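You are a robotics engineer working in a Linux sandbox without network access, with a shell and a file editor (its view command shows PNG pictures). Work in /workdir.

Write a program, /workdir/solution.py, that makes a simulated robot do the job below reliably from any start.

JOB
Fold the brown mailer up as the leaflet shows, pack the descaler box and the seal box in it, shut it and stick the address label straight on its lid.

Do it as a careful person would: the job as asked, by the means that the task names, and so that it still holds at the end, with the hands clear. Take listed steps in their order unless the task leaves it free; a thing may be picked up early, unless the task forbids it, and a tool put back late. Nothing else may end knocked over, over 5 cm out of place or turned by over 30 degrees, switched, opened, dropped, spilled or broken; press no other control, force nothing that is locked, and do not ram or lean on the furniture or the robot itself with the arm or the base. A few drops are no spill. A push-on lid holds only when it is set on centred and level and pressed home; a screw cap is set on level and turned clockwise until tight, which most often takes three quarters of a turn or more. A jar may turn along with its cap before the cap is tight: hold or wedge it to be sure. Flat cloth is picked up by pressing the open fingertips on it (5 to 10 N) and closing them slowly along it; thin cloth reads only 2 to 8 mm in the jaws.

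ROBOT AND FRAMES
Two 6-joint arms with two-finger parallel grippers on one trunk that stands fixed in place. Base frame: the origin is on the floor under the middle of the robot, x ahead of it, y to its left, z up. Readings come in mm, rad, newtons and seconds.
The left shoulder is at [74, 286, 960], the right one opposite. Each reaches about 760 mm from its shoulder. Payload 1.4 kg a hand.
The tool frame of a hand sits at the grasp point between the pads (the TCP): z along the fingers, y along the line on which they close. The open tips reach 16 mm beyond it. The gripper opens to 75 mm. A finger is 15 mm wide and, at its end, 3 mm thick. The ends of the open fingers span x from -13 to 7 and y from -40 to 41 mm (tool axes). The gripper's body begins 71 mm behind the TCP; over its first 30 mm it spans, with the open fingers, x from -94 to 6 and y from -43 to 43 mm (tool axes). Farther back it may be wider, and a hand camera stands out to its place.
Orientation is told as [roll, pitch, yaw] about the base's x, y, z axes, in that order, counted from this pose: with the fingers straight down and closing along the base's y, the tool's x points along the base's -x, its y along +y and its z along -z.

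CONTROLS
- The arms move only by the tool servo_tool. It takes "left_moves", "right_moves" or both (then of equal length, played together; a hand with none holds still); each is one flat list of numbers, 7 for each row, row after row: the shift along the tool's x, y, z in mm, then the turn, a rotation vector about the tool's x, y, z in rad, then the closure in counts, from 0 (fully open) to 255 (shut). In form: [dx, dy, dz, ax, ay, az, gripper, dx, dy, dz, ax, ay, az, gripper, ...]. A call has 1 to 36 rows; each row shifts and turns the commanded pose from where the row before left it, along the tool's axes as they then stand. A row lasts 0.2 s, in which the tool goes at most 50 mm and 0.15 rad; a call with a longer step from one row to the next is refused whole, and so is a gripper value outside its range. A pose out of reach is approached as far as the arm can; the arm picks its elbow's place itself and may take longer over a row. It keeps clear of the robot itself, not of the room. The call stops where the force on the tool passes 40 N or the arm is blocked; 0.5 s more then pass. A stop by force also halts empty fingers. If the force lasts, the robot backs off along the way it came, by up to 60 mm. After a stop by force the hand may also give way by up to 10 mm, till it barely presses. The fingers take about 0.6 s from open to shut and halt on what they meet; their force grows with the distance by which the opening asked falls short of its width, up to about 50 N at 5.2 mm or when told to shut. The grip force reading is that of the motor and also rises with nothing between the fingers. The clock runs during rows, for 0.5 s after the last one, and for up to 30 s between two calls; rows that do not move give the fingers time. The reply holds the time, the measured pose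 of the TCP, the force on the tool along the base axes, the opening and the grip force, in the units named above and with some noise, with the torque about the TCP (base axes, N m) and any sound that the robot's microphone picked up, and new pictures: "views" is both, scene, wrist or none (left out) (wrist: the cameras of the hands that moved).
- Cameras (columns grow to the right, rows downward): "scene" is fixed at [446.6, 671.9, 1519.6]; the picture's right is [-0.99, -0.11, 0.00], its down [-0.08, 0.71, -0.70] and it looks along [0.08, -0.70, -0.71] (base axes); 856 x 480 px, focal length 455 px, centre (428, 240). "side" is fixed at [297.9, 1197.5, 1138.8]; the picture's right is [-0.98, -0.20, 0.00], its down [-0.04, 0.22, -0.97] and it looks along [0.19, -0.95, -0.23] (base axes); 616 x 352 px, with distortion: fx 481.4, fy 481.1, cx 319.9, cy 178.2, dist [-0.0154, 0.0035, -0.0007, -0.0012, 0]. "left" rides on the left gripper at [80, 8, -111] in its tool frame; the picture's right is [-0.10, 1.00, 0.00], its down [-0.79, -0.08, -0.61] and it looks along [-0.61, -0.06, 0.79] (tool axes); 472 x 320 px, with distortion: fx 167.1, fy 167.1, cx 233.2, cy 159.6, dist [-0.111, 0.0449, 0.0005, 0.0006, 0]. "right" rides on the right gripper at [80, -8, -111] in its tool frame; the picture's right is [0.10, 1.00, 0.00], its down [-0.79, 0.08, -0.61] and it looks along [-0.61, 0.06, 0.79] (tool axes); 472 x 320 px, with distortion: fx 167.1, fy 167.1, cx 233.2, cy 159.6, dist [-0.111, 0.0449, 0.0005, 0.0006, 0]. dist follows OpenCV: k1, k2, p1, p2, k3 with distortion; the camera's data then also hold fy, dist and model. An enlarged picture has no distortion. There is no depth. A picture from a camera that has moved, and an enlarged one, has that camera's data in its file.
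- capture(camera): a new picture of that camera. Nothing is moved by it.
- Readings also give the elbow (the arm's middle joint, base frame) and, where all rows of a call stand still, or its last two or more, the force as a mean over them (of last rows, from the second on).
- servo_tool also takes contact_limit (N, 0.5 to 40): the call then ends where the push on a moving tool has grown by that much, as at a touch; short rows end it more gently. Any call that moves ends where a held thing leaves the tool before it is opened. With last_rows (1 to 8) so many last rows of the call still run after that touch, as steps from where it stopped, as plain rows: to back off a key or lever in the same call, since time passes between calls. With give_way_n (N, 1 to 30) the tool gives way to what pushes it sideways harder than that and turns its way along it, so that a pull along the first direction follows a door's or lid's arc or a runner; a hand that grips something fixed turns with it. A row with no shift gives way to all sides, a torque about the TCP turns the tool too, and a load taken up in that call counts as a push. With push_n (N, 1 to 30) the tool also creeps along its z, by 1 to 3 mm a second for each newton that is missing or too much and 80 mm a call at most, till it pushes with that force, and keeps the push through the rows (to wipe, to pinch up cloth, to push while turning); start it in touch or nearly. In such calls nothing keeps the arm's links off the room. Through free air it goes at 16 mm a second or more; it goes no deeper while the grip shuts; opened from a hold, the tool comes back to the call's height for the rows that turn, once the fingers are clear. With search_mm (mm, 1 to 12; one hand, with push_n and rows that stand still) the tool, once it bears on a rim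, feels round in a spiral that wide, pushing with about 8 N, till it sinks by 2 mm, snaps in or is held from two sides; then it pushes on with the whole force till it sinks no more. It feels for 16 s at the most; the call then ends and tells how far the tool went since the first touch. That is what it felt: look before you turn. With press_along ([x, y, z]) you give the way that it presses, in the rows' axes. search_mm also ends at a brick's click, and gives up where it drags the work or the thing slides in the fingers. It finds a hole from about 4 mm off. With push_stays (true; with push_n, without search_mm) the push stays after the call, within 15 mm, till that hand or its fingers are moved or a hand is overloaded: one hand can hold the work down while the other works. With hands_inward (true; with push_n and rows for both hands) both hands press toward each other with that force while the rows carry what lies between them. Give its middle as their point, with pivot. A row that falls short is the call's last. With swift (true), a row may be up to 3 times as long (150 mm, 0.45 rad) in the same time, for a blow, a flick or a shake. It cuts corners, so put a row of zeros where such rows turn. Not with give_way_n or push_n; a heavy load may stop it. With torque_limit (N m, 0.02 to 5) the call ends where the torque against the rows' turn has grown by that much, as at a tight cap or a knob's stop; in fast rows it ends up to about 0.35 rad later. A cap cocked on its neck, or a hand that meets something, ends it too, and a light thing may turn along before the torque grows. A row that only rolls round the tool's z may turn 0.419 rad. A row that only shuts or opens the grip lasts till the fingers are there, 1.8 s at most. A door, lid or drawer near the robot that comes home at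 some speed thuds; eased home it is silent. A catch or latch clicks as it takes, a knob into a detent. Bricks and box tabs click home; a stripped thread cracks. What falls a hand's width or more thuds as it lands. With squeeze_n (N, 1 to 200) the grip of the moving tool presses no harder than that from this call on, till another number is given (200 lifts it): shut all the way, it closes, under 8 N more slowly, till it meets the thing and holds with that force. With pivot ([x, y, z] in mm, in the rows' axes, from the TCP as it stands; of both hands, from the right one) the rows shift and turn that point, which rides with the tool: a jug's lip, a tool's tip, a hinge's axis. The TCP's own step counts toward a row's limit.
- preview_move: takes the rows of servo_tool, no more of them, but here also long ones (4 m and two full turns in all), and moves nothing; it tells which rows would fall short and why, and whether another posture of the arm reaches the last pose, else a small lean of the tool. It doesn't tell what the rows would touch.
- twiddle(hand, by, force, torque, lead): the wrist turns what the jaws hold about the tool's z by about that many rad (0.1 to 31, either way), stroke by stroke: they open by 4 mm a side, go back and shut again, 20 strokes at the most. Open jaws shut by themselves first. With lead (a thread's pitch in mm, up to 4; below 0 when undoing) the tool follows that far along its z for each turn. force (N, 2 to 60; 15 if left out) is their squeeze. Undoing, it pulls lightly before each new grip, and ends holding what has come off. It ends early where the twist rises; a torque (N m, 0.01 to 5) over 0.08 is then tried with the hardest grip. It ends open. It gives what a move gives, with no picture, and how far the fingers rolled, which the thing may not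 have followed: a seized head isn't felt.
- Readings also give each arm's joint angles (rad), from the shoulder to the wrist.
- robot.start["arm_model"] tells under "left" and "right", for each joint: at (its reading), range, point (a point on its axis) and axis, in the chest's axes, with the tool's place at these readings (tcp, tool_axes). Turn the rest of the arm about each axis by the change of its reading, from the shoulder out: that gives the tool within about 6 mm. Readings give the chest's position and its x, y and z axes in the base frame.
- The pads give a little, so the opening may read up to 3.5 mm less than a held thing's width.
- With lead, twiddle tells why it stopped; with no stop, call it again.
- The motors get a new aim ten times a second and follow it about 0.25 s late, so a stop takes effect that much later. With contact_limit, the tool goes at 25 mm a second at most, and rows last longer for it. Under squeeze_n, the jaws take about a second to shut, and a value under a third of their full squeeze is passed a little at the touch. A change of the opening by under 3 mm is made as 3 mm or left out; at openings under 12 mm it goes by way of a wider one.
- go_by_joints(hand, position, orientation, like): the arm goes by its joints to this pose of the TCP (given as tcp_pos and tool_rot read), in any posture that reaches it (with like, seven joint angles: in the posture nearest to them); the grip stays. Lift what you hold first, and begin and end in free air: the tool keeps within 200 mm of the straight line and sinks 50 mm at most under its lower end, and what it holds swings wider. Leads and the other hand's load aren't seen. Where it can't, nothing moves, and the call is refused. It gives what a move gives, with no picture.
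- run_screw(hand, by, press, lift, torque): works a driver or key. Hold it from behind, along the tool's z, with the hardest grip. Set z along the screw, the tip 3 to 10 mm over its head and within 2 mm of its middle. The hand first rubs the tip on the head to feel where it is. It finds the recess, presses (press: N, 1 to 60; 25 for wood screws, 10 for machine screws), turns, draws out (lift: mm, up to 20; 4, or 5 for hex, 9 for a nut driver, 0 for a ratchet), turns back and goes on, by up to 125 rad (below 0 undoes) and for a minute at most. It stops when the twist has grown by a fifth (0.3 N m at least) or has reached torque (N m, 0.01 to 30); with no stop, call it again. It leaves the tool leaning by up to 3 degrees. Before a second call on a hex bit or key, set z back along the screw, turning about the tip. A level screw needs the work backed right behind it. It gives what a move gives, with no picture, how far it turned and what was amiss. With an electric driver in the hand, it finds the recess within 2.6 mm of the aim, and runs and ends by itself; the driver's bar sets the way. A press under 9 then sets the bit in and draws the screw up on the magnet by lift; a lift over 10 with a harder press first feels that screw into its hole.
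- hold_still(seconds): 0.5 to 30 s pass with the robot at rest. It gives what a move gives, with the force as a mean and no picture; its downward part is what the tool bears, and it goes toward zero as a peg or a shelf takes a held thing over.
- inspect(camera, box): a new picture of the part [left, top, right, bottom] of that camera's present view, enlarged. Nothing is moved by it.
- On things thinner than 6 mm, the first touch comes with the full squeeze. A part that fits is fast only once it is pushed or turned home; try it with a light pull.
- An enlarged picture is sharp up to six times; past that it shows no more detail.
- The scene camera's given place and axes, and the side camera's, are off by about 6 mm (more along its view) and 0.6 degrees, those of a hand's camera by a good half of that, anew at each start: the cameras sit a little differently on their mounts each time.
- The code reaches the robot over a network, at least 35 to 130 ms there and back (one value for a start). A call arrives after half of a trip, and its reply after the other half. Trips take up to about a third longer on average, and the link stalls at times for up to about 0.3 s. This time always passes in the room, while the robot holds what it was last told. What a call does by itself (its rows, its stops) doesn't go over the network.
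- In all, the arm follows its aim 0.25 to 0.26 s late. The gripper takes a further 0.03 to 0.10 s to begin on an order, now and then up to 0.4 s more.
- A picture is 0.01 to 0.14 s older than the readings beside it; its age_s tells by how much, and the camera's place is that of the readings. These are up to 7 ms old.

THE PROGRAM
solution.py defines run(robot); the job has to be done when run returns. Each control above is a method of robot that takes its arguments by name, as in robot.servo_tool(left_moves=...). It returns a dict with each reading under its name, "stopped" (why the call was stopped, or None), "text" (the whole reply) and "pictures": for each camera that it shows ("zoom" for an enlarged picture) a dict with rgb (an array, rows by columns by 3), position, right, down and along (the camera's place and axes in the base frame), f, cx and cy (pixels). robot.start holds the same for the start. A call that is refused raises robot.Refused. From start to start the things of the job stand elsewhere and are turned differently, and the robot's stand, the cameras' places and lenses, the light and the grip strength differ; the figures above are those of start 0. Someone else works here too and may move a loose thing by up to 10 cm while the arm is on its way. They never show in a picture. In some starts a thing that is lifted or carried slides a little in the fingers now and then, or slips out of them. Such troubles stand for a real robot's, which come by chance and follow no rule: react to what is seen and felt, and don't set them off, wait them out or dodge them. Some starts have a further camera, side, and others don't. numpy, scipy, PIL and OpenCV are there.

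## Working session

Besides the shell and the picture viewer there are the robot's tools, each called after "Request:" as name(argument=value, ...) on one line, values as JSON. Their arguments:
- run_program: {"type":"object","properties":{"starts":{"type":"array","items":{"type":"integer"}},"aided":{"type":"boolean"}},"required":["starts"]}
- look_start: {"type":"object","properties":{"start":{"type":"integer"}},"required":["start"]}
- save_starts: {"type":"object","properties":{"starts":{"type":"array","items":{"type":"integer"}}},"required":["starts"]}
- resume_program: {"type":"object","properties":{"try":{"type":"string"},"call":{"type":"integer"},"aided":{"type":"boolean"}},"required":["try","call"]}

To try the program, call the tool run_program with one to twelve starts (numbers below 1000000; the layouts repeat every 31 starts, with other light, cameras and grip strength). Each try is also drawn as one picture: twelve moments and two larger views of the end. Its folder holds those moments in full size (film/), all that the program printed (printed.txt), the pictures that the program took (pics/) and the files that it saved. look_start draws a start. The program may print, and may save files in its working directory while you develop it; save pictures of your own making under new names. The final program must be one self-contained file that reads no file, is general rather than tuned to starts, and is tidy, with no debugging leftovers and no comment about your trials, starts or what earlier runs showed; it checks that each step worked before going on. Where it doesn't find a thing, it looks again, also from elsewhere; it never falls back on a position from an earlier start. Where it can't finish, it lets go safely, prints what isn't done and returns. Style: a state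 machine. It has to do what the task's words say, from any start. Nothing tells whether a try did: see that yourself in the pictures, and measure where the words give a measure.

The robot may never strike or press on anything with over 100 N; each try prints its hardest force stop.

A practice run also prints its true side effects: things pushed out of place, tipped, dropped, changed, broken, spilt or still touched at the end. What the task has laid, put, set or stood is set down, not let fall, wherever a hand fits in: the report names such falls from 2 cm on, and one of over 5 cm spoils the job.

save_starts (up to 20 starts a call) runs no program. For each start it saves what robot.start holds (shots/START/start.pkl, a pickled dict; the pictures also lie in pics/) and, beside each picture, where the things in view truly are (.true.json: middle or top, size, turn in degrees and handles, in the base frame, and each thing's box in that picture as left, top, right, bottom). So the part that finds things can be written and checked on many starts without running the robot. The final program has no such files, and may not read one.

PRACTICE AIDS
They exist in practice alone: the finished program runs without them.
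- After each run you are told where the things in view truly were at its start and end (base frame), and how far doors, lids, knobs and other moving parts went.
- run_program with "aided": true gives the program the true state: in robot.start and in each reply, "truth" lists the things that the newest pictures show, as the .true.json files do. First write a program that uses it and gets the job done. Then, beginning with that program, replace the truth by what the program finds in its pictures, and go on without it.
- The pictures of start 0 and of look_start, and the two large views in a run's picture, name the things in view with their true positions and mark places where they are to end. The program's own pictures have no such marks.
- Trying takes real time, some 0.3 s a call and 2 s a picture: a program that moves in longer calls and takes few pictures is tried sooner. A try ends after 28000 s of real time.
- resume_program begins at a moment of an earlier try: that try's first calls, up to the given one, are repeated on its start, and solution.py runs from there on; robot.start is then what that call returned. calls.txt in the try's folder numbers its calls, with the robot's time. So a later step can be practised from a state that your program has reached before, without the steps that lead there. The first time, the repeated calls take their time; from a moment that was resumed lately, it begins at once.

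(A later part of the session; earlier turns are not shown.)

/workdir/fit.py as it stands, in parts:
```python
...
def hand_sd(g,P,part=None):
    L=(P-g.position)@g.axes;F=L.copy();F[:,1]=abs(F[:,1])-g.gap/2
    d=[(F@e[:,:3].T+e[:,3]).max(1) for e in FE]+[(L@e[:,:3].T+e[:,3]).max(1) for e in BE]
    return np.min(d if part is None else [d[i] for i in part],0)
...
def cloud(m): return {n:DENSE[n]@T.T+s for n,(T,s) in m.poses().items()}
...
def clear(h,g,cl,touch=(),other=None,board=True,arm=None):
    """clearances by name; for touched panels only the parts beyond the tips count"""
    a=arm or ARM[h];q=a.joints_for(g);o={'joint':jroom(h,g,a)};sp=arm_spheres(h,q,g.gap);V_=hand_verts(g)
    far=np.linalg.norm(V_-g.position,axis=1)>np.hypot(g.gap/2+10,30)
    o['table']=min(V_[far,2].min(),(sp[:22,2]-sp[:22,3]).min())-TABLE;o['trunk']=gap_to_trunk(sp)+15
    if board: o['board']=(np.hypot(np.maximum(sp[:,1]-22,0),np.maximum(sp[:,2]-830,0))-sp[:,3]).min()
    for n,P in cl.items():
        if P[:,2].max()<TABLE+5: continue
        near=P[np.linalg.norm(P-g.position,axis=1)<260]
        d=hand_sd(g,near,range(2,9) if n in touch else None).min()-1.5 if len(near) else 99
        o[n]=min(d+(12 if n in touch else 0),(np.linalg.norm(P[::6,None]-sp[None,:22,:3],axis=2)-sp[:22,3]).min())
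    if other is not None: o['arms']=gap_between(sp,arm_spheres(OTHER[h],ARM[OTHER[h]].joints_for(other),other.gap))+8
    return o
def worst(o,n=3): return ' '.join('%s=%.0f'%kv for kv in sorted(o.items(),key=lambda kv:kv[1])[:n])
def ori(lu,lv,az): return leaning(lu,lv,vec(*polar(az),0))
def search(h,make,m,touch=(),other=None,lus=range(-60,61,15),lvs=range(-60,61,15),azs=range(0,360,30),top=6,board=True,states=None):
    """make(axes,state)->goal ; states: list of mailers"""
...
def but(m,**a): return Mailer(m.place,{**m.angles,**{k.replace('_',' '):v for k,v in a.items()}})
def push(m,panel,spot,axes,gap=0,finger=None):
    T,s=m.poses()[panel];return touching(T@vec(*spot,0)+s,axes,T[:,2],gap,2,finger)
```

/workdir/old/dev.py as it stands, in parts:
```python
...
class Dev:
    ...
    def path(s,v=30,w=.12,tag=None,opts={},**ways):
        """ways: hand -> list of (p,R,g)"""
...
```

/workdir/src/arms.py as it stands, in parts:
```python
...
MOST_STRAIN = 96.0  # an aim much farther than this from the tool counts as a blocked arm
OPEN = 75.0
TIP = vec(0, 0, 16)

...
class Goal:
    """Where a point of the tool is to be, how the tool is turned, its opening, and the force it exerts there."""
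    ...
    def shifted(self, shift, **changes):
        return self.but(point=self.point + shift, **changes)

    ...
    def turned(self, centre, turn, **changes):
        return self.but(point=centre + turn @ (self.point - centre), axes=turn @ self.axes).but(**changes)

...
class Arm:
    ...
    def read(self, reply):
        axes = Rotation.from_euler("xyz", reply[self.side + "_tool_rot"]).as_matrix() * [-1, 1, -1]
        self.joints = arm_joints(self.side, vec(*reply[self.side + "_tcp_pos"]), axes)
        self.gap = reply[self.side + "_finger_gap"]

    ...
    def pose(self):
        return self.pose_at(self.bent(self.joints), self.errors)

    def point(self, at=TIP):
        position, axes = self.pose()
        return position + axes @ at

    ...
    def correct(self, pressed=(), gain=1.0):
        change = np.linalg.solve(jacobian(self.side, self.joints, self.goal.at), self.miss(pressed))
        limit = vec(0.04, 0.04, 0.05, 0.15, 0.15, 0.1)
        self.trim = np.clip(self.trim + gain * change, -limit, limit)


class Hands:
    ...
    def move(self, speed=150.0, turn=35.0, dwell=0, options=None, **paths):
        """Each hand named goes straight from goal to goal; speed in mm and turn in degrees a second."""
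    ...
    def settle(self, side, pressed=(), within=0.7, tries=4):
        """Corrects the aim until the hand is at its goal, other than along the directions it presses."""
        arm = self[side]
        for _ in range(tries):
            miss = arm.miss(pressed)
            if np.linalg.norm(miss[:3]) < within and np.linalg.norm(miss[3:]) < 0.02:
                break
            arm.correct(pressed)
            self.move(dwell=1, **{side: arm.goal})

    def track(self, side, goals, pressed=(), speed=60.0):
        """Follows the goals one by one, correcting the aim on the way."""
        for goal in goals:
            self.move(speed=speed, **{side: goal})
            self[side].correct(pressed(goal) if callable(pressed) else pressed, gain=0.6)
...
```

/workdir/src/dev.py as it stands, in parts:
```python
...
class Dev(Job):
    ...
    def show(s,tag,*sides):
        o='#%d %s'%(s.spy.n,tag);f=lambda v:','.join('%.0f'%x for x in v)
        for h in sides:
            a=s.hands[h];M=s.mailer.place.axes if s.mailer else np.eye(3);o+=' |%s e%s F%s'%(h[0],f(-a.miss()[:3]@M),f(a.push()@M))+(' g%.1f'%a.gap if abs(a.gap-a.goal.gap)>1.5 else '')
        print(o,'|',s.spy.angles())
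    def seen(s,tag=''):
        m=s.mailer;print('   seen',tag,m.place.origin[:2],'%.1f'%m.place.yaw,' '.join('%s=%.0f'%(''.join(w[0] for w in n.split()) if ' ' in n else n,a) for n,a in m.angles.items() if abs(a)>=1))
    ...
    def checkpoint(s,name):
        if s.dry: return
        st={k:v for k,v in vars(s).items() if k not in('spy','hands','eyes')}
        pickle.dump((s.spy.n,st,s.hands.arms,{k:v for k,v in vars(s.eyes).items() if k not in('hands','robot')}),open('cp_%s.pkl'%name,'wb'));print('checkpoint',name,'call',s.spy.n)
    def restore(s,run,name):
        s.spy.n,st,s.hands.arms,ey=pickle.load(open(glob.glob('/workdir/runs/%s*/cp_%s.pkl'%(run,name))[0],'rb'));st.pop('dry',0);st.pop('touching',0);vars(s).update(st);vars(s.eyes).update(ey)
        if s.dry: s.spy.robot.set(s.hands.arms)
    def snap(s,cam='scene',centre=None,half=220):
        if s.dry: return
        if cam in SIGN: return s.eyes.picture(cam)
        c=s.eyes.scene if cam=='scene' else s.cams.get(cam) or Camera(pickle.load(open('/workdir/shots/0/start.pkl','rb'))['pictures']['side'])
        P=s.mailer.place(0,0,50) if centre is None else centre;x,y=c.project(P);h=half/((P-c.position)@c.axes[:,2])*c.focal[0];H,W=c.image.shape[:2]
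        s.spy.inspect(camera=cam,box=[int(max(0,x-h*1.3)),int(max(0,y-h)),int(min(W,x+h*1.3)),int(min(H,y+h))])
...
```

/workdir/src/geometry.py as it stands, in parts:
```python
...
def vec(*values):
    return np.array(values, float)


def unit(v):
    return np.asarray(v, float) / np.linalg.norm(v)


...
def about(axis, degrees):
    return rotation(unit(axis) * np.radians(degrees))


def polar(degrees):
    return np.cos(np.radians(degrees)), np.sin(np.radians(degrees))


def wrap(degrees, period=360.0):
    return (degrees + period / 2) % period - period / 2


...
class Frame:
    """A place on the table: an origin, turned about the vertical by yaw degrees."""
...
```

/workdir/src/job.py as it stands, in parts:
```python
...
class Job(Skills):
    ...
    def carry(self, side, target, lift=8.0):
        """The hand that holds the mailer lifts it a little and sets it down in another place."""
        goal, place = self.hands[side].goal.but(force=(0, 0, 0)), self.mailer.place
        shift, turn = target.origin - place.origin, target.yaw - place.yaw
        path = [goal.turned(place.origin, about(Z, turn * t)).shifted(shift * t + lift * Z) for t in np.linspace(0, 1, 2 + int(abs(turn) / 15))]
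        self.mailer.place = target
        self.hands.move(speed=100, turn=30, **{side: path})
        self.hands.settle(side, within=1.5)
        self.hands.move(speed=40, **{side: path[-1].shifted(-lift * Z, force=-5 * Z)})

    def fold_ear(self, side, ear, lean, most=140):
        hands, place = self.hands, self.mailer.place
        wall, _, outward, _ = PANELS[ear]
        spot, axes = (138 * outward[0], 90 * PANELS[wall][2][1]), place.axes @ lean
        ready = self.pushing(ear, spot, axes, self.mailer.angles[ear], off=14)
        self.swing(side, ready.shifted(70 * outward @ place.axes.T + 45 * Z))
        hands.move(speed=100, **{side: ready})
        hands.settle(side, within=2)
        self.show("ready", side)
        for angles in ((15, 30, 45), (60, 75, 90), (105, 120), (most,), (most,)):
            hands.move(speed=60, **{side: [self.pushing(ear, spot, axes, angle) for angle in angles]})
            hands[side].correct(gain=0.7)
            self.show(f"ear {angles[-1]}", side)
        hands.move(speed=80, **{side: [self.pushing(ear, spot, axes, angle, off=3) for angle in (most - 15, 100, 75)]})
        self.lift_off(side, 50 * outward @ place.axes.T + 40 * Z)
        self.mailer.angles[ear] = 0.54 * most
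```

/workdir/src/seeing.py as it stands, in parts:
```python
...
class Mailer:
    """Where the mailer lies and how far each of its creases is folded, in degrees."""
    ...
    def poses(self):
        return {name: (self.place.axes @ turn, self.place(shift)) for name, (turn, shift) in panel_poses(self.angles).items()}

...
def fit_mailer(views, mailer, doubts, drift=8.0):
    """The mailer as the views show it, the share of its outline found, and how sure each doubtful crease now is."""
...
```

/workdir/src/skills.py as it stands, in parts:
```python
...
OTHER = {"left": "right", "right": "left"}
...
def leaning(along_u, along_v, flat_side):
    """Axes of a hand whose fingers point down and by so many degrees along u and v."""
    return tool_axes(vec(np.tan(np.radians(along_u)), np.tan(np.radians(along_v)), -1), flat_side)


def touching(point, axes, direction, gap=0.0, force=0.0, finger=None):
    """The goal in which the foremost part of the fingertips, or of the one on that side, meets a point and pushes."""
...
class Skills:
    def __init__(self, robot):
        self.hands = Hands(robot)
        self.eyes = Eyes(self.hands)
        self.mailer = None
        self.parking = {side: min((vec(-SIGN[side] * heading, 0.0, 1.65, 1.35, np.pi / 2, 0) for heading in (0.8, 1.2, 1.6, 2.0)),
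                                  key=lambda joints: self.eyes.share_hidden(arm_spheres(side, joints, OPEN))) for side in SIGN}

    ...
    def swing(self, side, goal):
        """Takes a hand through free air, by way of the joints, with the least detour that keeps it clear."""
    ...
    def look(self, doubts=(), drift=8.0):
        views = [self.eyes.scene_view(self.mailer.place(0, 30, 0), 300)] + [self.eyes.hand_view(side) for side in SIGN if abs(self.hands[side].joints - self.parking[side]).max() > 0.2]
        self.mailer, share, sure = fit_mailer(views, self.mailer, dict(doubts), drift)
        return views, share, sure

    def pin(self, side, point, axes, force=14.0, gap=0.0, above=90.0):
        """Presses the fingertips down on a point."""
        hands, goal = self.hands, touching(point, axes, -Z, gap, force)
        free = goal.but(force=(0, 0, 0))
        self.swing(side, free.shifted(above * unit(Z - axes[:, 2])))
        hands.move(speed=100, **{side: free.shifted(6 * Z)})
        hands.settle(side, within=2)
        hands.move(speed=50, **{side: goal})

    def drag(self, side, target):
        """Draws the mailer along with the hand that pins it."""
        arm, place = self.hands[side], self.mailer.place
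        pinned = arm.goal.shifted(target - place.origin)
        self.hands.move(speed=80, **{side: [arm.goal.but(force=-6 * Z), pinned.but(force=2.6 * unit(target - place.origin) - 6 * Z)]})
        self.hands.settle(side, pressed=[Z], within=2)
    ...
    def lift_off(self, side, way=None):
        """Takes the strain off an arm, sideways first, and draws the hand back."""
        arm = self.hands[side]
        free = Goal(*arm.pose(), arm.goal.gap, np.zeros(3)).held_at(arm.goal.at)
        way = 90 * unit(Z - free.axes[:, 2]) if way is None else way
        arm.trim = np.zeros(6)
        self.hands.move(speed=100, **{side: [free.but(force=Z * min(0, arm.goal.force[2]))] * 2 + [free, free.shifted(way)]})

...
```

View /workdir/pics/m.png

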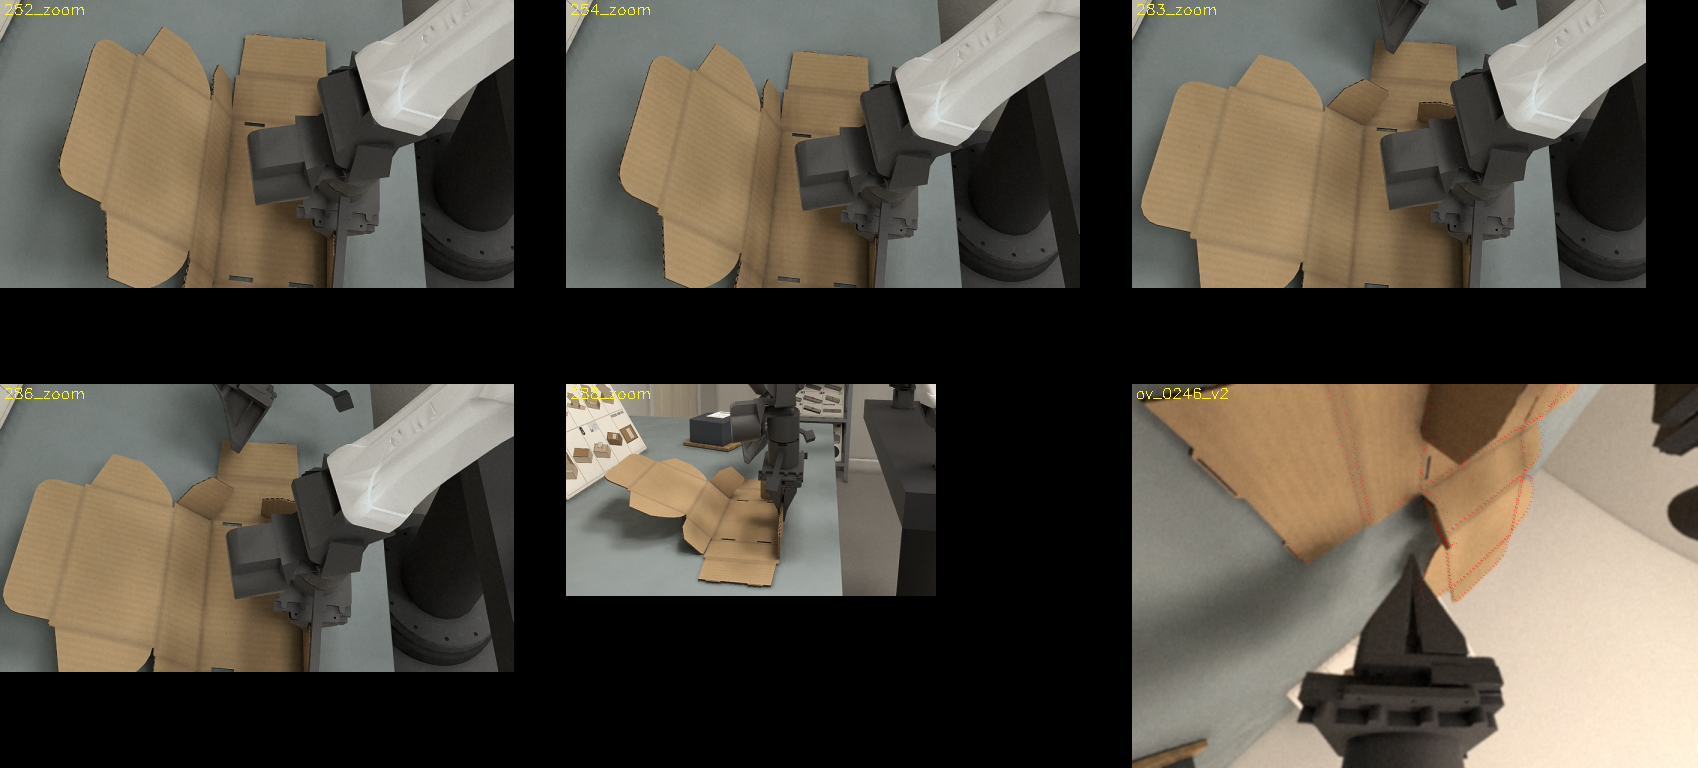

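```bash
cd /workdir && python3 - <<'EOF'
s=open('fit.py').read()
s=s.replace("""        d=hand_sd(g,near,range(2,9) if n in touch else None).min()-1.5 if len(near) else 99
        o[n]=min(d+(12 if n in touch else 0),""","""        if n in touch: near=near[np.linalg.norm(near-g.point,axis=1)>20]
        d=hand_sd(g,near).min()-1.5 if len(near) else 99
        o[n]=min(d*3+6 if n in touch else d,""")
s=s.replace("def push(m,panel,spot,axes,gap=0,finger=None):\n    T,s=m.poses()[panel];return touching(T@vec(*spot,0)+s","def push(m,panel,spot,axes,gap=0,finger=None,off=0):\n    T,s=m.poses()[panel];return touching(T@vec(*spot,-off)+s")
open('fit.py','w').write(s)
EOF
cat > /tmp/s1.py <<'EOF'
import sys; sys.path.insert(0,'/workdir')
from fit import *
place=Frame(430,325,-90);m=Mailer(place,dict(front=90,back=68,lid=-20));hold=Goal(m.point('front',-45,-101),place.axes@leaning(15,0,-U),3,at=(0,0,0))
ear='right back ear';m=but(m,right_front_ear=77)
for a,off,B in ((-7,20,68),(-7,0,68),(45,0,72),(90,0,78),(150,0,82)):
    print(ear,a,off);st=[but(m,right_back_ear=a,back=B)]
    search('right',lambda ax,s:push(s,ear,(140,84),ax,off=off),m,(ear,) if not off else (),hold,states=st,top=4,lus=range(-70,-20,10),lvs=range(-30,50,15),azs=range(225,316,22))
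EOF
python3 /tmp/s1.py
```

```text
right back ear -7 20
   (-50, 30, 247) right back ear=1 board=3 table=24 joint=26
   (-40, 30, 225) right back ear=-1 board=20 table=24 joint=27
   (-50, 30, 269) right back ear=-1 board=14 joint=23 table=28
   (-40, 30, 247) right back ear=-2 joint=22 right wing=29 board=32
right back ear -7 0
   (-40, 45, 225) right back ear=5 board=21 front=27 joint=29
   (-30, 45, 313) right back ear=4 table=18 joint=23 right wing=23
   (-30, 45, 225) right back ear=2 front=13 right front ear=15 joint=27
   (-50, 45, 247) right back ear=1 board=6 back=28 table=31
right back ear 45 0
   (-60, 15, 313) right wing=16 right back ear=18 table=26 board=26
   (-60, 45, 291) board=15 right back ear=15 table=22 back=34
   (-60, 30, 291) board=14 right back ear=17 right wing=31 back=32
   (-60, 30, 313) right back ear=14 table=14 right wing=29 board=29
right back ear 90 0
   (-50, 30, 247) right front ear=18 right wing=25 right back ear=26 back=27
   (-60, 30, 269) right wing=18 right front ear=19 board=21 right back ear=28
   (-60, 45, 269) right front ear=15 board=21 right wing=28 back=31
   (-40, 30, 247) right front ear=15 right wing=22 right back ear=23 back=28
right back ear 150 0
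   (-40, 45, 313) table=6 front=7 joint=8 right front ear=8
   (-40, 45, 291) right front ear=3 right wing=10 table=10 joint=16
   (-50, 45, 291) right wing=0 right front ear=2 table=9 back=14
   (-30, 45, 269) right front ear=-0 joint=6 right wing=15 front=17
```

```bash
cd /workdir && cat > /tmp/s1.py <<'EOF'
import sys; sys.path.insert(0,'/workdir')
from fit import *
for place in (Frame(430,325,-90),Frame(385,290,-90),Frame(400,300,-105),Frame(400,300,-120)):
    m=Mailer(place,dict(front=90,back=68,lid=-20));hold=Goal(m.point('front',-45,-101),place.axes@leaning(10,0,-U),3,at=(0,0,0))
    print(place.origin,place.yaw,'holder',worst(clear('left',hold,cloud(m),('front',))))
    ear='right back ear';m=but(m,right_front_ear=77)
    for st in ([(-7,68),(40,72)],[(90,78),(148,82)]):
        print(ear,st);st=[but(m,right_back_ear=a,back=B) for a,B in st]
        search('right',lambda ax,s:push(s,ear,(140,88),ax),m,(ear,),hold,states=st,top=3,lus=range(-60,-20,10),lvs=range(-30,50,15),azs=range(0,360,30))
EOF
python3 /tmp/s1.py
```

```text
[430. 325. 740.] -90.0 holder front=6 joint=17 left front ear=37
right back ear [(-7, 68), (40, 72)]
   (-50, 45, 240) right back ear=3 board=6 back=28 table=35
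   (-40, 45, 210) right back ear=3 joint=17 board=18 front=29
   (-50, 45, 90) joint=4 table=6 right back ear=6 right front ear=16
right back ear [(90, 78), (148, 82)]
   (-40, 30, 210) right front ear=9 back=10 right wing=10 joint=13
   (-50, 30, 330) right front ear=8 table=9 right back ear=11 joint=13
   (-60, 0, 30) right front ear=7 back=13 lid=13 right wing=14
[385. 290. 740.] -90.0 holder front=6 joint=23 left front ear=37
right back ear [(-7, 68), (40, 72)]
   (-40, 15, 270) right back ear=-0 right wing=16 board=20 back=31
   (-50, 15, 270) right back ear=-1 board=2 right wing=24 back=30
   (-30, 15, 240) right back ear=-2 board=4 right wing=23 back=28
right back ear [(90, 78), (148, 82)]
   (-60, -30, 60) right wing=10 right front ear=10 back=10 joint=10
   (-40, 30, 210) right front ear=9 back=10 right wing=10 joint=12
   (-50, -15, 60) right wing=8 right front ear=12 right back ear=14 lid=14
[400. 300. 740.] -105.0 holder joint=4 front=6 left front ear=37
right back ear [(-7, 68), (40, 72)]
   (-50, 45, 90) table=6 right back ear=6 right front ear=16 board=17
   (-40, 30, 90) right back ear=-0 joint=14 right front ear=22 table=23
   (-40, 15, 270) board=-0 right back ear=-0 right wing=16 back=31
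right back ear [(90, 78), (148, 82)]
   (-60, -30, 60) right wing=10 right front ear=10 back=10 lid=10
   (-50, 30, 330) right front ear=8 table=9 right back ear=11 back=18
   (-50, -15, 60) right wing=8 right front ear=12 right back ear=14 lid=14
[400. 300. 740.] -120.0 holder joint=-13 front=6 left front ear=37
right back ear [(-7, 68), (40, 72)]
   (-40, 30, 90) right back ear=-0 right front ear=22 table=23 front=24
   (-30, 45, 0) right back ear=1 right front ear=8 board=8 front=12
   (-40, 15, 90) right back ear=-2 right wing=26 board=27 joint=28
right back ear [(90, 78), (148, 82)]
   (-50, 15, 0) right wing=12 right front ear=13 back=15 right back ear=17
   (-60, -30, 60) right wing=10 right front ear=10 back=10 lid=10
   (-50, 30, 330) right front ear=8 table=9 right back ear=11 back=18
```

```bash
cd /workdir && cat > /tmp/s1.py <<'EOF'
import sys; sys.path.insert(0,'/workdir')
from fit import *
for place in (Frame(430,325,-90),Frame(390,315,-90),Frame(370,320,-90)):
    m=Mailer(place,dict(front=90,back=68,lid=-20));hold=Goal(m.point('front',-45,-101),place.axes@leaning(10,0,-U),3,at=(0,0,0))
    print(place.origin,place.yaw,'holder',worst(clear('left',hold,cloud(m),('front',))))
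    ear='right back ear';m=but(m,right_front_ear=77)
    st=[but(m,right_back_ear=-7)]
    search('right',lambda ax,s:push(s,ear,(138,90),ax,off=32),m,(),hold,states=st,top=3,lus=range(-60,-20,10),lvs=range(-15,50,15),azs=range(180,360,30))
    for o in ((-45,38,270),(-45,35,300),(-50,30,330),(-45,30,315),(-40,30,210)):
      print(o,end='')
      for a,B in ((60,74),(100,80),(148,82)):
        s=but(m,right_back_ear=a,back=B);print(' |',worst(clear('right',push(s,ear,(140,88),place.axes@ori(*o)),cloud(s),(ear,),hold),2),end='')
      print()
EOF
python3 /tmp/s1.py
```

```text
[430. 325. 740.] -90.0 holder front=6 joint=17 left front ear=37
   (-50, 30, 270) right back ear=9 joint=13 board=17 right wing=28
   (-40, 30, 240) right back ear=8 joint=14 right wing=24 board=31
   (-40, 30, 210) right back ear=6 board=15 table=18 joint=22
(-45, 38, 270) | right back ear=10 back=31 | right front ear=12 right wing=15 | right wing=-4 right front ear=2
(-45, 35, 300) | right back ear=6 right front ear=21 | right front ear=2 right wing=14 | right wing=0 lid=9
(-50, 30, 330) | right back ear=-0 table=15 | right front ear=2 table=13 | table=9 right front ear=9
(-45, 30, 315) | right back ear=1 right front ear=25 | right front ear=1 right back ear=14 | joint=1 flap=6
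(-40, 30, 210) | right back ear=16 joint=17 | right front ear=4 joint=14 | right front ear=9 back=10
[390. 315. 740.] -90.0 holder front=6 joint=18 left front ear=37
   (-40, 15, 240) joint=13 right back ear=15 right wing=16 board=26
   (-50, 15, 270) board=13 right back ear=15 joint=16 right wing=23
   (-50, 30, 270) right back ear=9 board=13 right wing=28 table=29
(-45, 38, 270) | right back ear=10 back=31 | right front ear=12 right wing=15 | right wing=-4 right front ear=2
(-45, 35, 300) | right back ear=6 right front ear=21 | right front ear=2 right wing=14 | right wing=0 lid=9
(-50, 30, 330) | right back ear=-0 board=10 | right front ear=2 table=13 | table=9 right front ear=9
(-45, 30, 315) | right back ear=1 right front ear=25 | right front ear=1 right back ear=14 | flap=6 lid=6
(-40, 30, 210) | joint=15 right back ear=16 | right front ear=4 joint=12 | right front ear=9 back=10
[370. 320. 740.] -90.0 holder front=6 joint=16 left front ear=37
   (-40, 15, 240) right back ear=15 right wing=16 joint=23 table=27
   (-50, 15, 270) board=14 right back ear=15 right wing=23 joint=26
   (-40, 15, 270) right wing=12 right back ear=13 joint=15 back=36
(-45, 38, 270) | right back ear=10 back=31 | right front ear=12 right wing=15 | right wing=-4 right front ear=2
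(-45, 35, 300) | right back ear=6 right front ear=21 | right front ear=2 right wing=14 | right wing=0 lid=9
(-50, 30, 330) | right back ear=-0 table=15 | right front ear=2 table=13 | table=9 right front ear=9
(-45, 30, 315) | right back ear=1 right front ear=25 | right front ear=1 right back ear=14 | flap=6 lid=6
(-40, 30, 210) | joint=13 right back ear=16 | right front ear=4 joint=11 | right front ear=9 joint=10
```

```bash
cd /workdir && cat > /tmp/s1.py <<'EOF'
import sys; sys.path.insert(0,'/workdir')
from fit import *
for place in (Frame(390,315,-90),):
    m=Mailer(place,dict(front=90,back=68,lid=-20));hold=Goal(m.point('front',-45,-101),place.axes@leaning(10,0,-U),3,at=(0,0,0))
    ear='right back ear'
    st=[but(m,right_back_ear=a,back=B) for a,B in ((60,72),(100,76),(145,78))]
    search('right',lambda ax,s:push(s,ear,(140,90),ax),m,(ear,),hold,states=st,top=6,lus=range(-60,-20,10),lvs=range(10,60,10),azs=range(195,360,15))
    m=but(m,right_back_ear=76,back=72);ear='right front ear'
    st=[but(m,right_front_ear=a) for a in (0,45,100,145)]
    search('right',lambda ax,s:push(s,ear,(138,-90),ax),m,(ear,),hold,states=st,top=6,lus=range(-60,-20,10),lvs=range(-20,40,10),azs=range(195,360,15))
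EOF
python3 /tmp/s1.py
```

```text
   (-40, 50, 270) right back ear=12 right front ear=13 front=21 back=22
   (-50, 40, 210) board=13 right front ear=13 joint=14 right back ear=15
   (-40, 40, 225) right front ear=12 right back ear=12 arms=12 right wing=14
   (-50, 40, 225) right wing=11 right front ear=15 back=16 lid=16
   (-40, 30, 210) joint=11 back=13 right wing=14 right back ear=14
   (-50, 50, 255) right front ear=10 right wing=14 front=21 right back ear=22
   (-50, 30, 240) right front ear=0 front=6 right back ear=10 trunk=12
   (-50, 30, 255) right front ear=0 front=7 trunk=9 right back ear=11
   (-50, 30, 270) right front ear=0 front=6 trunk=8 right back ear=11
   (-60, 30, 300) right front ear=0 front=6 right back ear=7 board=10
   (-50, 30, 225) right front ear=0 front=3 board=8 right back ear=10
   (-60, 30, 285) right front ear=0 board=3 right back ear=8 front=9
```

```bash
cd /workdir && python3 - <<'EOF'
s=open('src/arms.py').read()
s=s.replace('''        arm = self[side]
        for _ in range(tries):
            miss = arm.miss(pressed)
            if np.linalg.norm(miss[:3]) < within and np.linalg.norm(miss[3:]) < 0.02:
                break
            arm.correct(pressed)
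            self.move(dwell=1, **{side: arm.goal})
''','''        arm = self[side]
        for _ in range(tries):
            miss, trim = arm.miss(pressed), arm.trim
            if np.linalg.norm(miss[:3]) < within and np.linalg.norm(miss[3:]) < 0.02:
                break
            arm.correct(pressed)
            self.move(dwell=1, **{side: arm.goal})
            if (arm.push() - arm.goal.force) @ unit(miss[:3]) > BLOCKED:
                arm.trim = trim
                self.move(**{side: arm.goal})
                break
''')
s=s.replace("OPEN = 75.0\n","BLOCKED = 4.5  # N, more than the joints' friction explains\nOPEN = 75.0\n")
open('src/arms.py','w').write(s)
s=open('src/skills.py').read()
s=s.replace("        self.mailer = None\n","        self.mailer, self.held = None, None\n")
s=s.replace('''        self.mailer, share, sure = fit_mailer(views, self.mailer, dict(doubts), drift)
        return views, share, sure
''','''        self.mailer, share, sure = fit_mailer(views, self.mailer, dict(doubts), drift)
        if self.held:
            self.note_hold(*self.held[:2])
        return views, share, sure

    def note_hold(self, side, spot):
        """Notes where a spot of the floor, and the mailer's heading, lie in the hand that holds it."""
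        position, axes = self.hands[side].pose()
        self.held = side, spot, (self.mailer.place(spot) - position) @ axes, self.mailer.place.axes[:, 0] @ axes

    def follow(self):
        """Takes the mailer's place from the hand that holds it."""
        side, spot, point, heading = self.held
        position, axes = self.hands[side].pose()
        yaw = self.mailer.place.yaw + wrap(np.degrees(np.arctan2(*(axes @ heading)[1::-1])) - self.mailer.place.yaw)
        self.mailer.place = Frame(*(position + axes @ point - about(Z, yaw) @ spot)[:2], yaw)
''')
open('src/skills.py','w').write(s)
s=open('src/job.py').read()
s=s[:s.index("    def fold_ear")]
s=s.replace("force=-5 * Z)})","force=-10 * Z)})")
s+='''    def fold_ear(self, side, ear, leans, most=140):
        hands = self.hands
        wall, _, outward, _ = PANELS[ear]
        spot = 139 * outward[0], 90 * PANELS[wall][2][1]

        def pushing(angle, off=0.0):
            lean = [np.interp(angle, (20, 90), pair) for pair in zip(*leans)]
            return self.pushing(ear, spot, self.mailer.place.axes @ leaning(*lean[:2], vec(*polar(lean[2]), 0)), angle, off=off)

        self.follow()
        aside = self.mailer.place.axes @ outward
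        ready = pushing(self.mailer.angles[ear], 30)
        self.swing(side, ready.shifted(60 * aside + 40 * Z))
        hands.move(speed=100, **{side: ready})
        hands.settle(side, within=2)
        self.show("ready", side)
        for angles in ((15, 30), (45, 60, 75), (90, 105), (120, most - 8), (most,)):
            self.follow()
            self.mailer.angles[wall] += min(2, max(0, 90 - self.mailer.angles[wall]))
            hands.move(speed=60, **{side: [pushing(angle) for angle in angles]})
            hands[side].correct(gain=0.5)
            self.show(f"ear {angles[-1]}", side)
        hands.move(speed=80, **{side: [pushing(angle, 3) for angle in (most - 15, 100, 75)]})
        self.lift_off(side, 50 * aside + 40 * Z)
        self.mailer.angles[ear] = 0.54 * most
'''
open('src/job.py','w').write(s)
EOF
cat > solution.py <<'EOF'
import sys; sys.path.insert(0,'/workdir/src')
from dev import *
@experiment
def run(d):
    d.restore('041_start0','T');H=d.hands;d.note_hold('left',vec(-45,-61.5,0))
    d.touching=tuple(PANELS);d.carry('left',Frame(400,318,-90));d.show('carried','left');d.touching=('front',)
    d.look({'front':3,'back':8,'lid':8},5)
    d.touching=('front','right front ear');d.fold_ear('right','right front ear',((-45,15,255),(-45,15,250)));d.show('ear1','left','right')
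    d.touching=('front','right back ear');d.fold_ear('right','right back ear',((-45,18,255),(-45,42,235)));d.show('ear2','left','right')
    d.follow();d.seen();d.look({'back':8,'lid':8,'right front ear':12,'right back ear':12},4)
    d.checkpoint('E')
EOF
python3 mock.py 0
```

```text
MOCK swing 59 {'right trunk': -9}
MOCK fold_ear 126 {'right trunk': -17}
MOCK fold_ear 132 {'right trunk': -8}
mock done
```

```bash
cd /workdir && sed -i 's/Frame(400,318,-90)/Frame(418,320,-90)/' solution.py && python3 mock.py 0
```

```text
mock done
```

Request:
resume_program(try="041_start0", call=217, aided=true)

```text
start 0: the program ran to its end; ended at 403 s after 28 calls; force stops 0; side effects: sp box front is still touched; picture: runs/042_start0/film.png
truly, at the start (base frame, mm): brown mailer middle [424.0, 115.0, 741.0], turned -84.0 degrees; descaler box middle [561.0, -416.0, 762.0], turned -17.0 degrees; brown mailer inside top [428.0, 115.0, 743.0], turned -84.0 degrees; seal box middle [586.0, -335.0, 761.0], turned -17.0 degrees; address label middle [616.0, -241.0, 827.0], turned -17.0 degrees; brown mailer right front ear middle [345.0, -16.0, 741.0], turned to -0.0 degrees (shut 90.0, open 0.0); brown mailer front wall middle [332.0, 106.0, 741.0], turned to 0.0 degrees (shut 90.0, open 0.0); brown mailer right outer wall middle [437.0, -15.0, 741.0], turned to 0.0 degrees (shut 90.0, open 0.0); brown mailer right wall top middle [440.0, -49.0, 741.0], turned to 0.0 degrees (shut 90.0, open 0.0); brown mailer left front ear middle [321.0, 228.0, 741.0], turned to -0.0 degrees (shut 90.0, open 0.0); brown mailer right inner wall middle [443.0, -84.0, 741.0], turned to 0.0 degrees (shut 90.0, open 0.0); brown mailer left outer wall middle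 [412.0, 244.0, 741.0], turned to 0.0 degrees (shut 90.0, open 0.0); brown mailer right back ear middle [527.0, 2.0, 741.0], turned to 0.0 degrees (shut 90.0, open 0.0); brown mailer back wall middle [517.0, 124.0, 741.0], turned to -0.0 degrees (shut 90.0, open 0.0); brown mailer left wall top middle [408.0, 279.0, 741.0], turned to 0.0 degrees (shut 90.0, open 0.0); brown mailer left inner wall middle [405.0, 313.0, 741.0], turned to 0.0 degrees (shut 90.0, open 0.0)
truly, at the end (base frame, mm): brown mailer middle [411.0, 319.0, 741.0], turned -90.0 degrees; descaler box middle [561.0, -416.0, 762.0], turned -17.0 degrees; brown mailer inside top [415.0, 319.0, 743.0], turned -90.0 degrees; seal box middle [586.0, -335.0, 761.0], turned -17.0 degrees; address label middle [616.0, -241.0, 827.0], turned -17.0 degrees; brown mailer front wall middle [349.0, 319.0, 773.0], turned to 89.9 degrees (shut 90.0, open 0.0); brown mailer right wall top middle [410.0, 154.0, 742.0], turned to -0.0 degrees (shut 90.0, open 0.0); brown mailer right inner wall middle [410.0, 120.0, 742.0], turned to -0.0 degrees (shut 90.0, open 0.0); brown mailer left front ear middle [349.0, 442.0, 772.0], turned to -1.0 degrees (shut 90.0, open 0.0); brown mailer right back ear middle [465.0, 215.0, 781.0], turned to 69.8 degrees (shut 90.0, open 0.0); brown mailer right outer wall middle [410.0, 189.0, 742.0], turned to 0.2 degrees (shut 90.0, open 0.0); brown mailer right front ear middle [373.0, 211.0, 772.0], turned to 60.4 degrees (shut 90.0, open 0.0); brown mailer left outer wall middle [411.0, 449.0, 742.0], turned to 0.8 degrees (shut 90.0, open 0.0); brown mailer right lid wing middle [550.0, 209.0, 835.0], turned to -0.0 degrees (shut 90.0, open 0.0); brown mailer left wall top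 middle [411.0, 484.0, 742.0], turned to -0.0 degrees (shut 90.0, open 0.0); brown mailer back wall middle [488.0, 319.0, 769.0], turned to 60.0 degrees (shut 90.0, open 0.0)
truly, parts that move: brown mailer right front ear turns from 90 (shut) to 0 (open) degrees: -0 at the start, -1 to 140.8 on the way, 60.4 at the end; brown mailer front wall turns from 90 (shut) to 0 (open) degrees: 0 at the start, 0 to 90.4 on the way, 89.9 at the end; brown mailer right outer wall turns from 90 (shut) to 0 (open) degrees: 0 at the start, 0 to 0.2 on the way, 0.2 at the end; brown mailer right wall top turns from 90 (shut) to 0 (open) degrees: 0 at the start, 0 to 0 on the way, -0 at the end; brown mailer left front ear turns from 90 (shut) to 0 (open) degrees: -0 at the start, -1 to -0 on the way, -1 at the end; brown mailer right inner wall turns from 90 (shut) to 0 (open) degrees: 0 at the start, 0 to 0 on the way, -0 at the end; brown mailer left outer wall turns from 90 (shut) to 0 (open) degrees: 0 at the start, 0 to 0.9 on the way, 0.8 at the end; brown mailer right back ear turns from 90 (shut) to 0 (open) degrees: 0 at the start, -7.1 to 136.2 on the way, 69.8 at the end
#220 carried |l e1,-4,-1 F1,-0,-9 g2.3 | 411,319,742 y-90 B=66 F=90 lbe=-7 lfe=-1 LID=-19 rfe=-1
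   seen  q0.74 ~1 ~1 ~1 [411.4 315.6] -90.0 front=93 back=64 lid=-16 flap=-1 lfe=-2 lbe=-2 rbe=-5
#226 ready |r e-1,-1,-1 F-2,0,-1 | 410,319,742 y-90 B=66 F=90 lbe=-7 lfe=-1 LID?-19 rfe=-1
#227 ear 30 |r e-9,-2,5 F0,1,0 | 411,319,741 y-90 B=66 F=89 lbe=-7 lfe=-1 LID?-19 rbe=-7 rfe=36
#228 ear 75 |r e-0,-5,-2 F-1,0,0 | 411,319,742 y-90 B=66 F=89 lbe=-7 lfe=-1 LID?-19 rbe=-7 rfe=74
#229 ear 105 |r e2,2,1 F-1,-0,-1 | 411,319,742 y-90 B=66 F=89 lbe?-7 lfe=-1 LID?-19 rbe=-7 rfe=102
#230 ear 132 |r e-1,-1,0 F-1,-1,-0 | 411,319,742 y-90 B=66 F=89 lbe=-7 lfe=-1 LID?-19 rbe=-7 rfe=132
#231 ear 140 |r e0,-1,-1 F-1,-1,-0 | 411,319,742 y-90 B=66 F=89 lbe=-7 lfe=-1 LID?-19 rbe=-7 rfe=140
#233 ear1 |l e1,-4,-2 F1,-0,-8 g2.3 |r e-2,-1,-5 F2,-0,1 | 411,319,742 y-90 B=66 F=89 lbe=-7 lfe=-1 LID?-19 rbe=-7 rfe=71
#235 ready |r e-0,1,2 F1,-1,-0 | 411,319,742 y-90 B=66 F=89 lbe?-7 lfe=-1 LID?-19 rbe=-7 rfe=71
#236 ear 30 |r e3,-3,-6 F-1,-0,1 | 411,319,742 y-90 t1 B=68 F=90 lbe?-7 lfe=-1 LID?-19 rbe=30 rfe=71
#237 ear 75 |r e3,0,-5 F-1,-0,1 | 411,319,742 y-90 B=67 F=89 lbe?-7 lfe=-1 LID?-19 rbe=72 rfe=71
#238 ear 105 |r e-2,4,13 F-4,2,-2 | 411,319,741 y-90 B=64 F=89 lbe?-7 lfe=-1 LID?-19 rbe=108 rfe=71
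#239 ear 132 |r e-1,2,7 F-3,2,-2 | 411,319,741 y-90 B=62 F=89 lbe?-7 lfe=-1 LID=-19 rbe=130 rfe=71
#240 ear 140 |r e-1,1,3 F-3,2,-2 | 411,319,741 y-90 B=60 F=89 lbe?-7 lfe=-1 LID=-19 rbe=136 rfe=71
#242 ear2 |l e1,-4,-2 F1,-0,-8 g2.3 |r e0,-1,-5 F1,-1,1 | 411,319,742 y-90 B=60 F=89 lbe?-7 lfe=-1 LID?-19 rbe=69 rfe=60
   seen  [411.5 315.2] -90.0 front=93 back=74 lid=-16 flap=-1 lfe=-2 lbe=-2 rfe=76 rbe=76
   seen  q0.76 ~1 ~1 ~24 ~5 [411.8 315. ] -90.1 front=93 back=59 lid=-19 flap=-1 lfe=-2 lbe=-2 rfe=76 rbe=73
checkpoint E call 245
```

```bash
cd /workdir && cat >> src/job.py <<'EOF'

    def side_goal(self, side, outer, rolled, lean, gap=0.0, force=0.0, off=0.0):
        """The goal in which a finger bears on a side's inner wall, with the outer wall and the roll at these angles."""
        s = SIGN[side]
        self.mailer.angles.update({f"{side} outer": outer, f"{side} rim": rolled / 2, f"{side} inner": rolled / 2})
        turn, shift = self.mailer.poses()[f"{side} inner"]
        axes = self.mailer.place.axes @ leaning(s * lean[0], lean[1], -V)
        return touching(turn @ vec(207 * s, 0, -off) + shift, axes, turn[:, 2], gap, force, -s * self.mailer.place.axes[:, 0])

    def raise_side(self, side):
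        hands, holder, s = self.hands, OTHER[side], SIGN[side]
        self.follow()
        place, down = self.mailer.place, hands[holder].goal
        axes = place.axes @ leaning(-50 * s, 10, -V)
        self.swing(side, touching(place(255 * s, -10, 50), axes, -Z))
        hands.move(speed=80, **{side: touching(place(250 * s, -10, 3), axes, -Z),
                                holder: down.turned(place(-230 * s, 0, 0), about(place.axes[:, 1], -3 * s), force=Z).shifted(10 * Z)})
        hands.settle(side, within=2)
        self.show("entry", side, holder)
        hands.move(speed=60, **{side: touching(place(207 * s, -10, 2), axes, -Z)})
        hands.move(speed=60, **{holder: down})
        self.show("under", side, holder)
        for angles in ((12, 25), (40, 55), (70, 85), (92,)):
            self.follow()
            hands.move(speed=80, **{side: [self.side_goal(side, angle, 0, (-48, 10), force=1.5) for angle in angles]})
            hands[side].correct(gain=0.5)
            self.show(f"side {angles[-1]}", side)
EOF
cat > solution.py <<'EOF'
import sys; sys.path.insert(0,'/workdir/src')
from dev import *
@experiment
def run(d):
    d.restore('042_start0','E');H=d.hands
    d.touching=('front','right inner','right outer','right rim')
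    d.raise_side('right');d.snap('side')
    H.move(speed=80,right=[d.side_goal('right',a,0,(-48,10),off=3) for a in (75,55)]);d.lift_off('right',d.mailer.place.axes@vec(40,0,30));d.show('released')
    d.mailer.angles['right outer']=52
    P=d.mailer.place;g=H['right'].goal;H.move(right=g.shifted(vec(0,-150,0)))
    d.touching=tuple(PANELS);d.carry('left',Frame(425,175,-90));d.show('carried','left');d.follow()
    d.look({'back':8,'lid':8,'right outer':10,'right inner':8},4);d.checkpoint('S')
    d.touching=('front','right inner','right outer','right rim','right front ear','right back ear')
    H.move(right=[d.side_goal('right',52,0,(-45,15),off=15),d.side_goal('right',70,0,(-45,15),force=1)])
    for o,a,lu,gap,f in ((90,0,-45,0,1.5),(92,30,-35,30,3),(92,60,-22,50,3),(92,90,-10,58,3),(90,115,0,50,3),(90,140,0,38,3),(90,160,0,25,3)):
        d.follow();H.move(speed=60,right=d.side_goal('right',o,a,(lu,20),gap,f));H['right'].correct(gain=.5);d.show('roll %d'%a,'right')
        if a in(60,115,160): d.snap('side',half=150)
    g=Goal(d.mailer.place(95,0,24),d.mailer.place.axes@leaning(0,20,-V),0)
    H.heard='';H.move(right=g,dwell=6,options=dict(squeeze_n=40));d.show('pinched','right');print('click' in H.heard.lower());d.snap('side',half=150)
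    H.move(right=g.but(gap=40),dwell=3);d.show('opened','right');H.move(right=g.shifted(-90*g.axes[:,2],gap=40));d.show('out','right');d.snap()
EOF
python3 mock.py 0
```

```text
MOCK swing 59 {'right board': -11}
MOCK raise_side 153 {'right board': -30}
MOCK raise_side 157 {'right board': -30}
MOCK raise_side 162 {'right board': -19}
MOCK run 14 {'right board': -8}
MOCK run 16 {'arms': -5}
mock done
```

Request:
resume_program(try="042_start0", call=245, aided=true)

```text
start 0: the program ran to its end; ended at 446 s after 37 calls; force stops 0; side effects: sp box front is still touched; picture: runs/043_start0/film.png
truly, at the start (base frame, mm): brown mailer middle [424.0, 115.0, 741.0], turned -84.0 degrees; descaler box middle [561.0, -416.0, 762.0], turned -17.0 degrees; brown mailer inside top [428.0, 115.0, 743.0], turned -84.0 degrees; seal box middle [586.0, -335.0, 761.0], turned -17.0 degrees; address label middle [616.0, -241.0, 827.0], turned -17.0 degrees; brown mailer right front ear middle [345.0, -16.0, 741.0], turned to -0.0 degrees (shut 90.0, open 0.0); brown mailer front wall middle [332.0, 106.0, 741.0], turned to 0.0 degrees (shut 90.0, open 0.0); brown mailer right outer wall middle [437.0, -15.0, 741.0], turned to 0.0 degrees (shut 90.0, open 0.0); brown mailer right wall top middle [440.0, -49.0, 741.0], turned to 0.0 degrees (shut 90.0, open 0.0); brown mailer left front ear middle [321.0, 228.0, 741.0], turned to -0.0 degrees (shut 90.0, open 0.0); brown mailer right inner wall middle [443.0, -84.0, 741.0], turned to 0.0 degrees (shut 90.0, open 0.0); brown mailer left outer wall middle [412.0, 244.0, 741.0], turned to 0.0 degrees (shut 90.0, open 0.0); brown mailer right back ear middle [527.0, 2.0, 741.0], turned to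 0.0 degrees (shut 90.0, open 0.0); brown mailer back wall middle [517.0, 124.0, 741.0], turned to -0.0 degrees (shut 90.0, open 0.0); brown mailer left wall top middle [408.0, 279.0, 741.0], turned to 0.0 degrees (shut 90.0, open 0.0); brown mailer left inner wall middle [405.0, 313.0, 741.0], turned to 0.0 degrees (shut 90.0, open 0.0)
truly, at the end (base frame, mm): brown mailer middle [427.0, 180.0, 741.0], turned -90.0 degrees; descaler box middle [561.0, -416.0, 762.0], turned -17.0 degrees; brown mailer inside top [431.0, 180.0, 743.0], turned -90.0 degrees; seal box middle [586.0, -335.0, 761.0], turned -17.0 degrees; address label middle [616.0, -241.0, 827.0], turned -17.0 degrees; brown mailer front wall middle [366.0, 179.0, 773.0], turned to 90.6 degrees (shut 90.0, open 0.0); brown mailer left front ear middle [365.0, 302.0, 772.0], turned to -1.0 degrees (shut 90.0, open 0.0); brown mailer right front ear middle [391.0, 71.0, 771.0], turned to 60.7 degrees (shut 90.0, open 0.0); brown mailer left outer wall middle [426.0, 310.0, 742.0], turned to 0.7 degrees (shut 90.0, open 0.0); brown mailer right back ear middle [482.0, 75.0, 780.0], turned to 69.7 degrees (shut 90.0, open 0.0); brown mailer left wall top middle [426.0, 344.0, 742.0], turned to 0.2 degrees (shut 90.0, open 0.0); brown mailer right outer wall middle [428.0, 50.0, 742.0], turned to 0.7 degrees (shut 90.0, open 0.0); brown mailer back wall middle [504.0, 180.0, 769.0], turned to 60.5 degrees (shut 90.0, open 0.0); brown mailer right wall top middle [428.0, 15.0, 744.0], turned to 27.3 degrees (shut 90.0, open 0.0); brown mailer left back ear middle [505.0, 302.0, 767.0], turned to -4.3 degrees (shut 90.0, open 0.0); brown mailer right inner wall middle [428.0, -15.0, 760.0], turned to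 -0.9 degrees (shut 90.0, open 0.0)
truly, parts that move: brown mailer right front ear turns from 90 (shut) to 0 (open) degrees: -0 at the start, -0 to 60.7 on the way, 60.7 at the end; brown mailer front wall turns from 90 (shut) to 0 (open) degrees: 0 at the start, 0 to 90.6 on the way, 90.6 at the end; brown mailer right outer wall turns from 90 (shut) to 0 (open) degrees: 0 at the start, -0.2 to 5.7 on the way, 0.7 at the end; brown mailer right wall top turns from 90 (shut) to 0 (open) degrees: 0 at the start, 0 to 27.3 on the way, 27.3 at the end; brown mailer left front ear turns from 90 (shut) to 0 (open) degrees: -0 at the start, -1 to -0 on the way, -1 at the end; brown mailer right inner wall turns from 90 (shut) to 0 (open) degrees: 0 at the start, -0.9 to 13.7 on the way, -0.9 at the end; brown mailer left outer wall turns from 90 (shut) to 0 (open) degrees: 0 at the start, 0 to 1.8 on the way, 0.7 at the end; brown mailer right back ear turns from 90 (shut) to 0 (open) degrees: 0 at the start, -7.1 to 136.2 on the way, 69.7 at the end
#247 entry |r e1,-0,1 F-0,-0,-0 |l e3,-5,-1 F1,0,2 g2.3 | 410,317,756 y-90 t8 B=60 F=82 lbe=-3 lfe=-1 LO=1 rfe=60
#249 under |r e6,2,-1 F-2,0,-1 |l e-1,-6,-2 F1,-0,-9 g2.3 | 409,322,741 y-90 B=60 F=90 lbe=-4 lfe=-1 rbe=69 rfe=60 RI=4 RO=4 RT=5
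#250 side 25 |r e3,-0,-9 F0,0,2 | 409,322,742 y-89 B=60 F=89 lbe=-4 lfe=-1 rbe=69 rfe=60 RI=13 RO=5 RT=23
#251 side 55 |r e-4,1,4 F1,-0,1 | 409,322,741 y-89 B=60 F=89 lbe?-4 lfe=-1 rbe=69 rfe=60 RT=27
#252 side 85 |r e-5,-0,12 F-1,0,-1 | 409,322,741 y-89 B=60 F=90 lbe?-4 lfe=-1 rbe=69 rfe=60 RT=27
#253 side 92 |r e-3,-2,3 F0,-0,0 | 409,322,741 y-89 B=60 F=90 lbe?-4 lfe=-1 rbe=69 rfe=60 RT=27
#256 released | 409,322,741 y-89 B=60 F=90 lbe=-4 lfe=-1 rbe=69 rfe=60 RT=27
#263 carried |l e-0,-3,-2 F-1,-0,-8 g2.3 | 427,180,741 y-90 B=60 F=90 lbe=-4 lfe=-1 rbe=69 rfe=60 RT=27
   seen  q0.87 ~1 ~1 ~1 ~3 [428.9 175.6] -90.0 front=93 back=61 lid=-20 flap=-1 lfe=-2 lbe=-2 rfe=76 rbe=73 ro=3 ri=26
checkpoint S call 266
#268 roll 0 |r e-6,-3,6 F-1,0,-0 | 427,180,741 y-90 B=60 F=90 lbe?-4 lfe=-1 rbe=69 rfe=60 RT=27
#269 roll 30 |r e-3,-4,-4 F0,-0,-0 | 427,180,741 y-90 B=60 F=90 lbe?-4 lfe=-1 rbe=69 rfe=60 RT=27
#270 roll 60 |r e7,-6,-10 F-1,0,-1 | 427,180,741 y-90 B=60 F=90 lbe?-4 lfe=-1 rbe=69 rfe=60 RT=27
#272 roll 90 |r e14,-3,-13 F0,-0,0 | 427,180,741 y-90 B=60 F=90 lbe?-4 lfe=-1 rbe=69 rfe=60 RT=27
#273 roll 115 |r e12,-1,-8 F0,-0,0 | 427,180,741 y-90 B=60 F=90 lbe?-4 lfe=-1 rbe=69 rfe=60 RT=27
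#275 roll 140 |r e15,-4,-10 F0,-0,2 | 427,180,741 y-90 B=60 F=90 lbe?-4 lfe=-1 rbe=69 rfe=60 RT=27
#276 roll 160 |r e7,2,2 F-0,0,1 | 427,180,741 y-90 B=60 F=90 lbe?-4 lfe=-1 rbe=69 rfe=60 RT=27
#278 pinched |r e-20,8,14 F-0,0,0 | 427,180,741 y-90 B=60 F=90 lbe?-4 lfe=-1 rbe=69 rfe=60 RT=27
False
#280 opened |r e-21,8,16 F-1,0,-0 | 427,180,741 y-90 B=60 F=90 lbe?-4 lfe=-1 rbe=69 rfe=60 RT=27
#281 out |r e-22,5,11 F0,-0,1 | 427,180,741 y-90 B=60 F=90 lbe=-4 lfe=-1 rbe=69 rfe=60 RT=27
```

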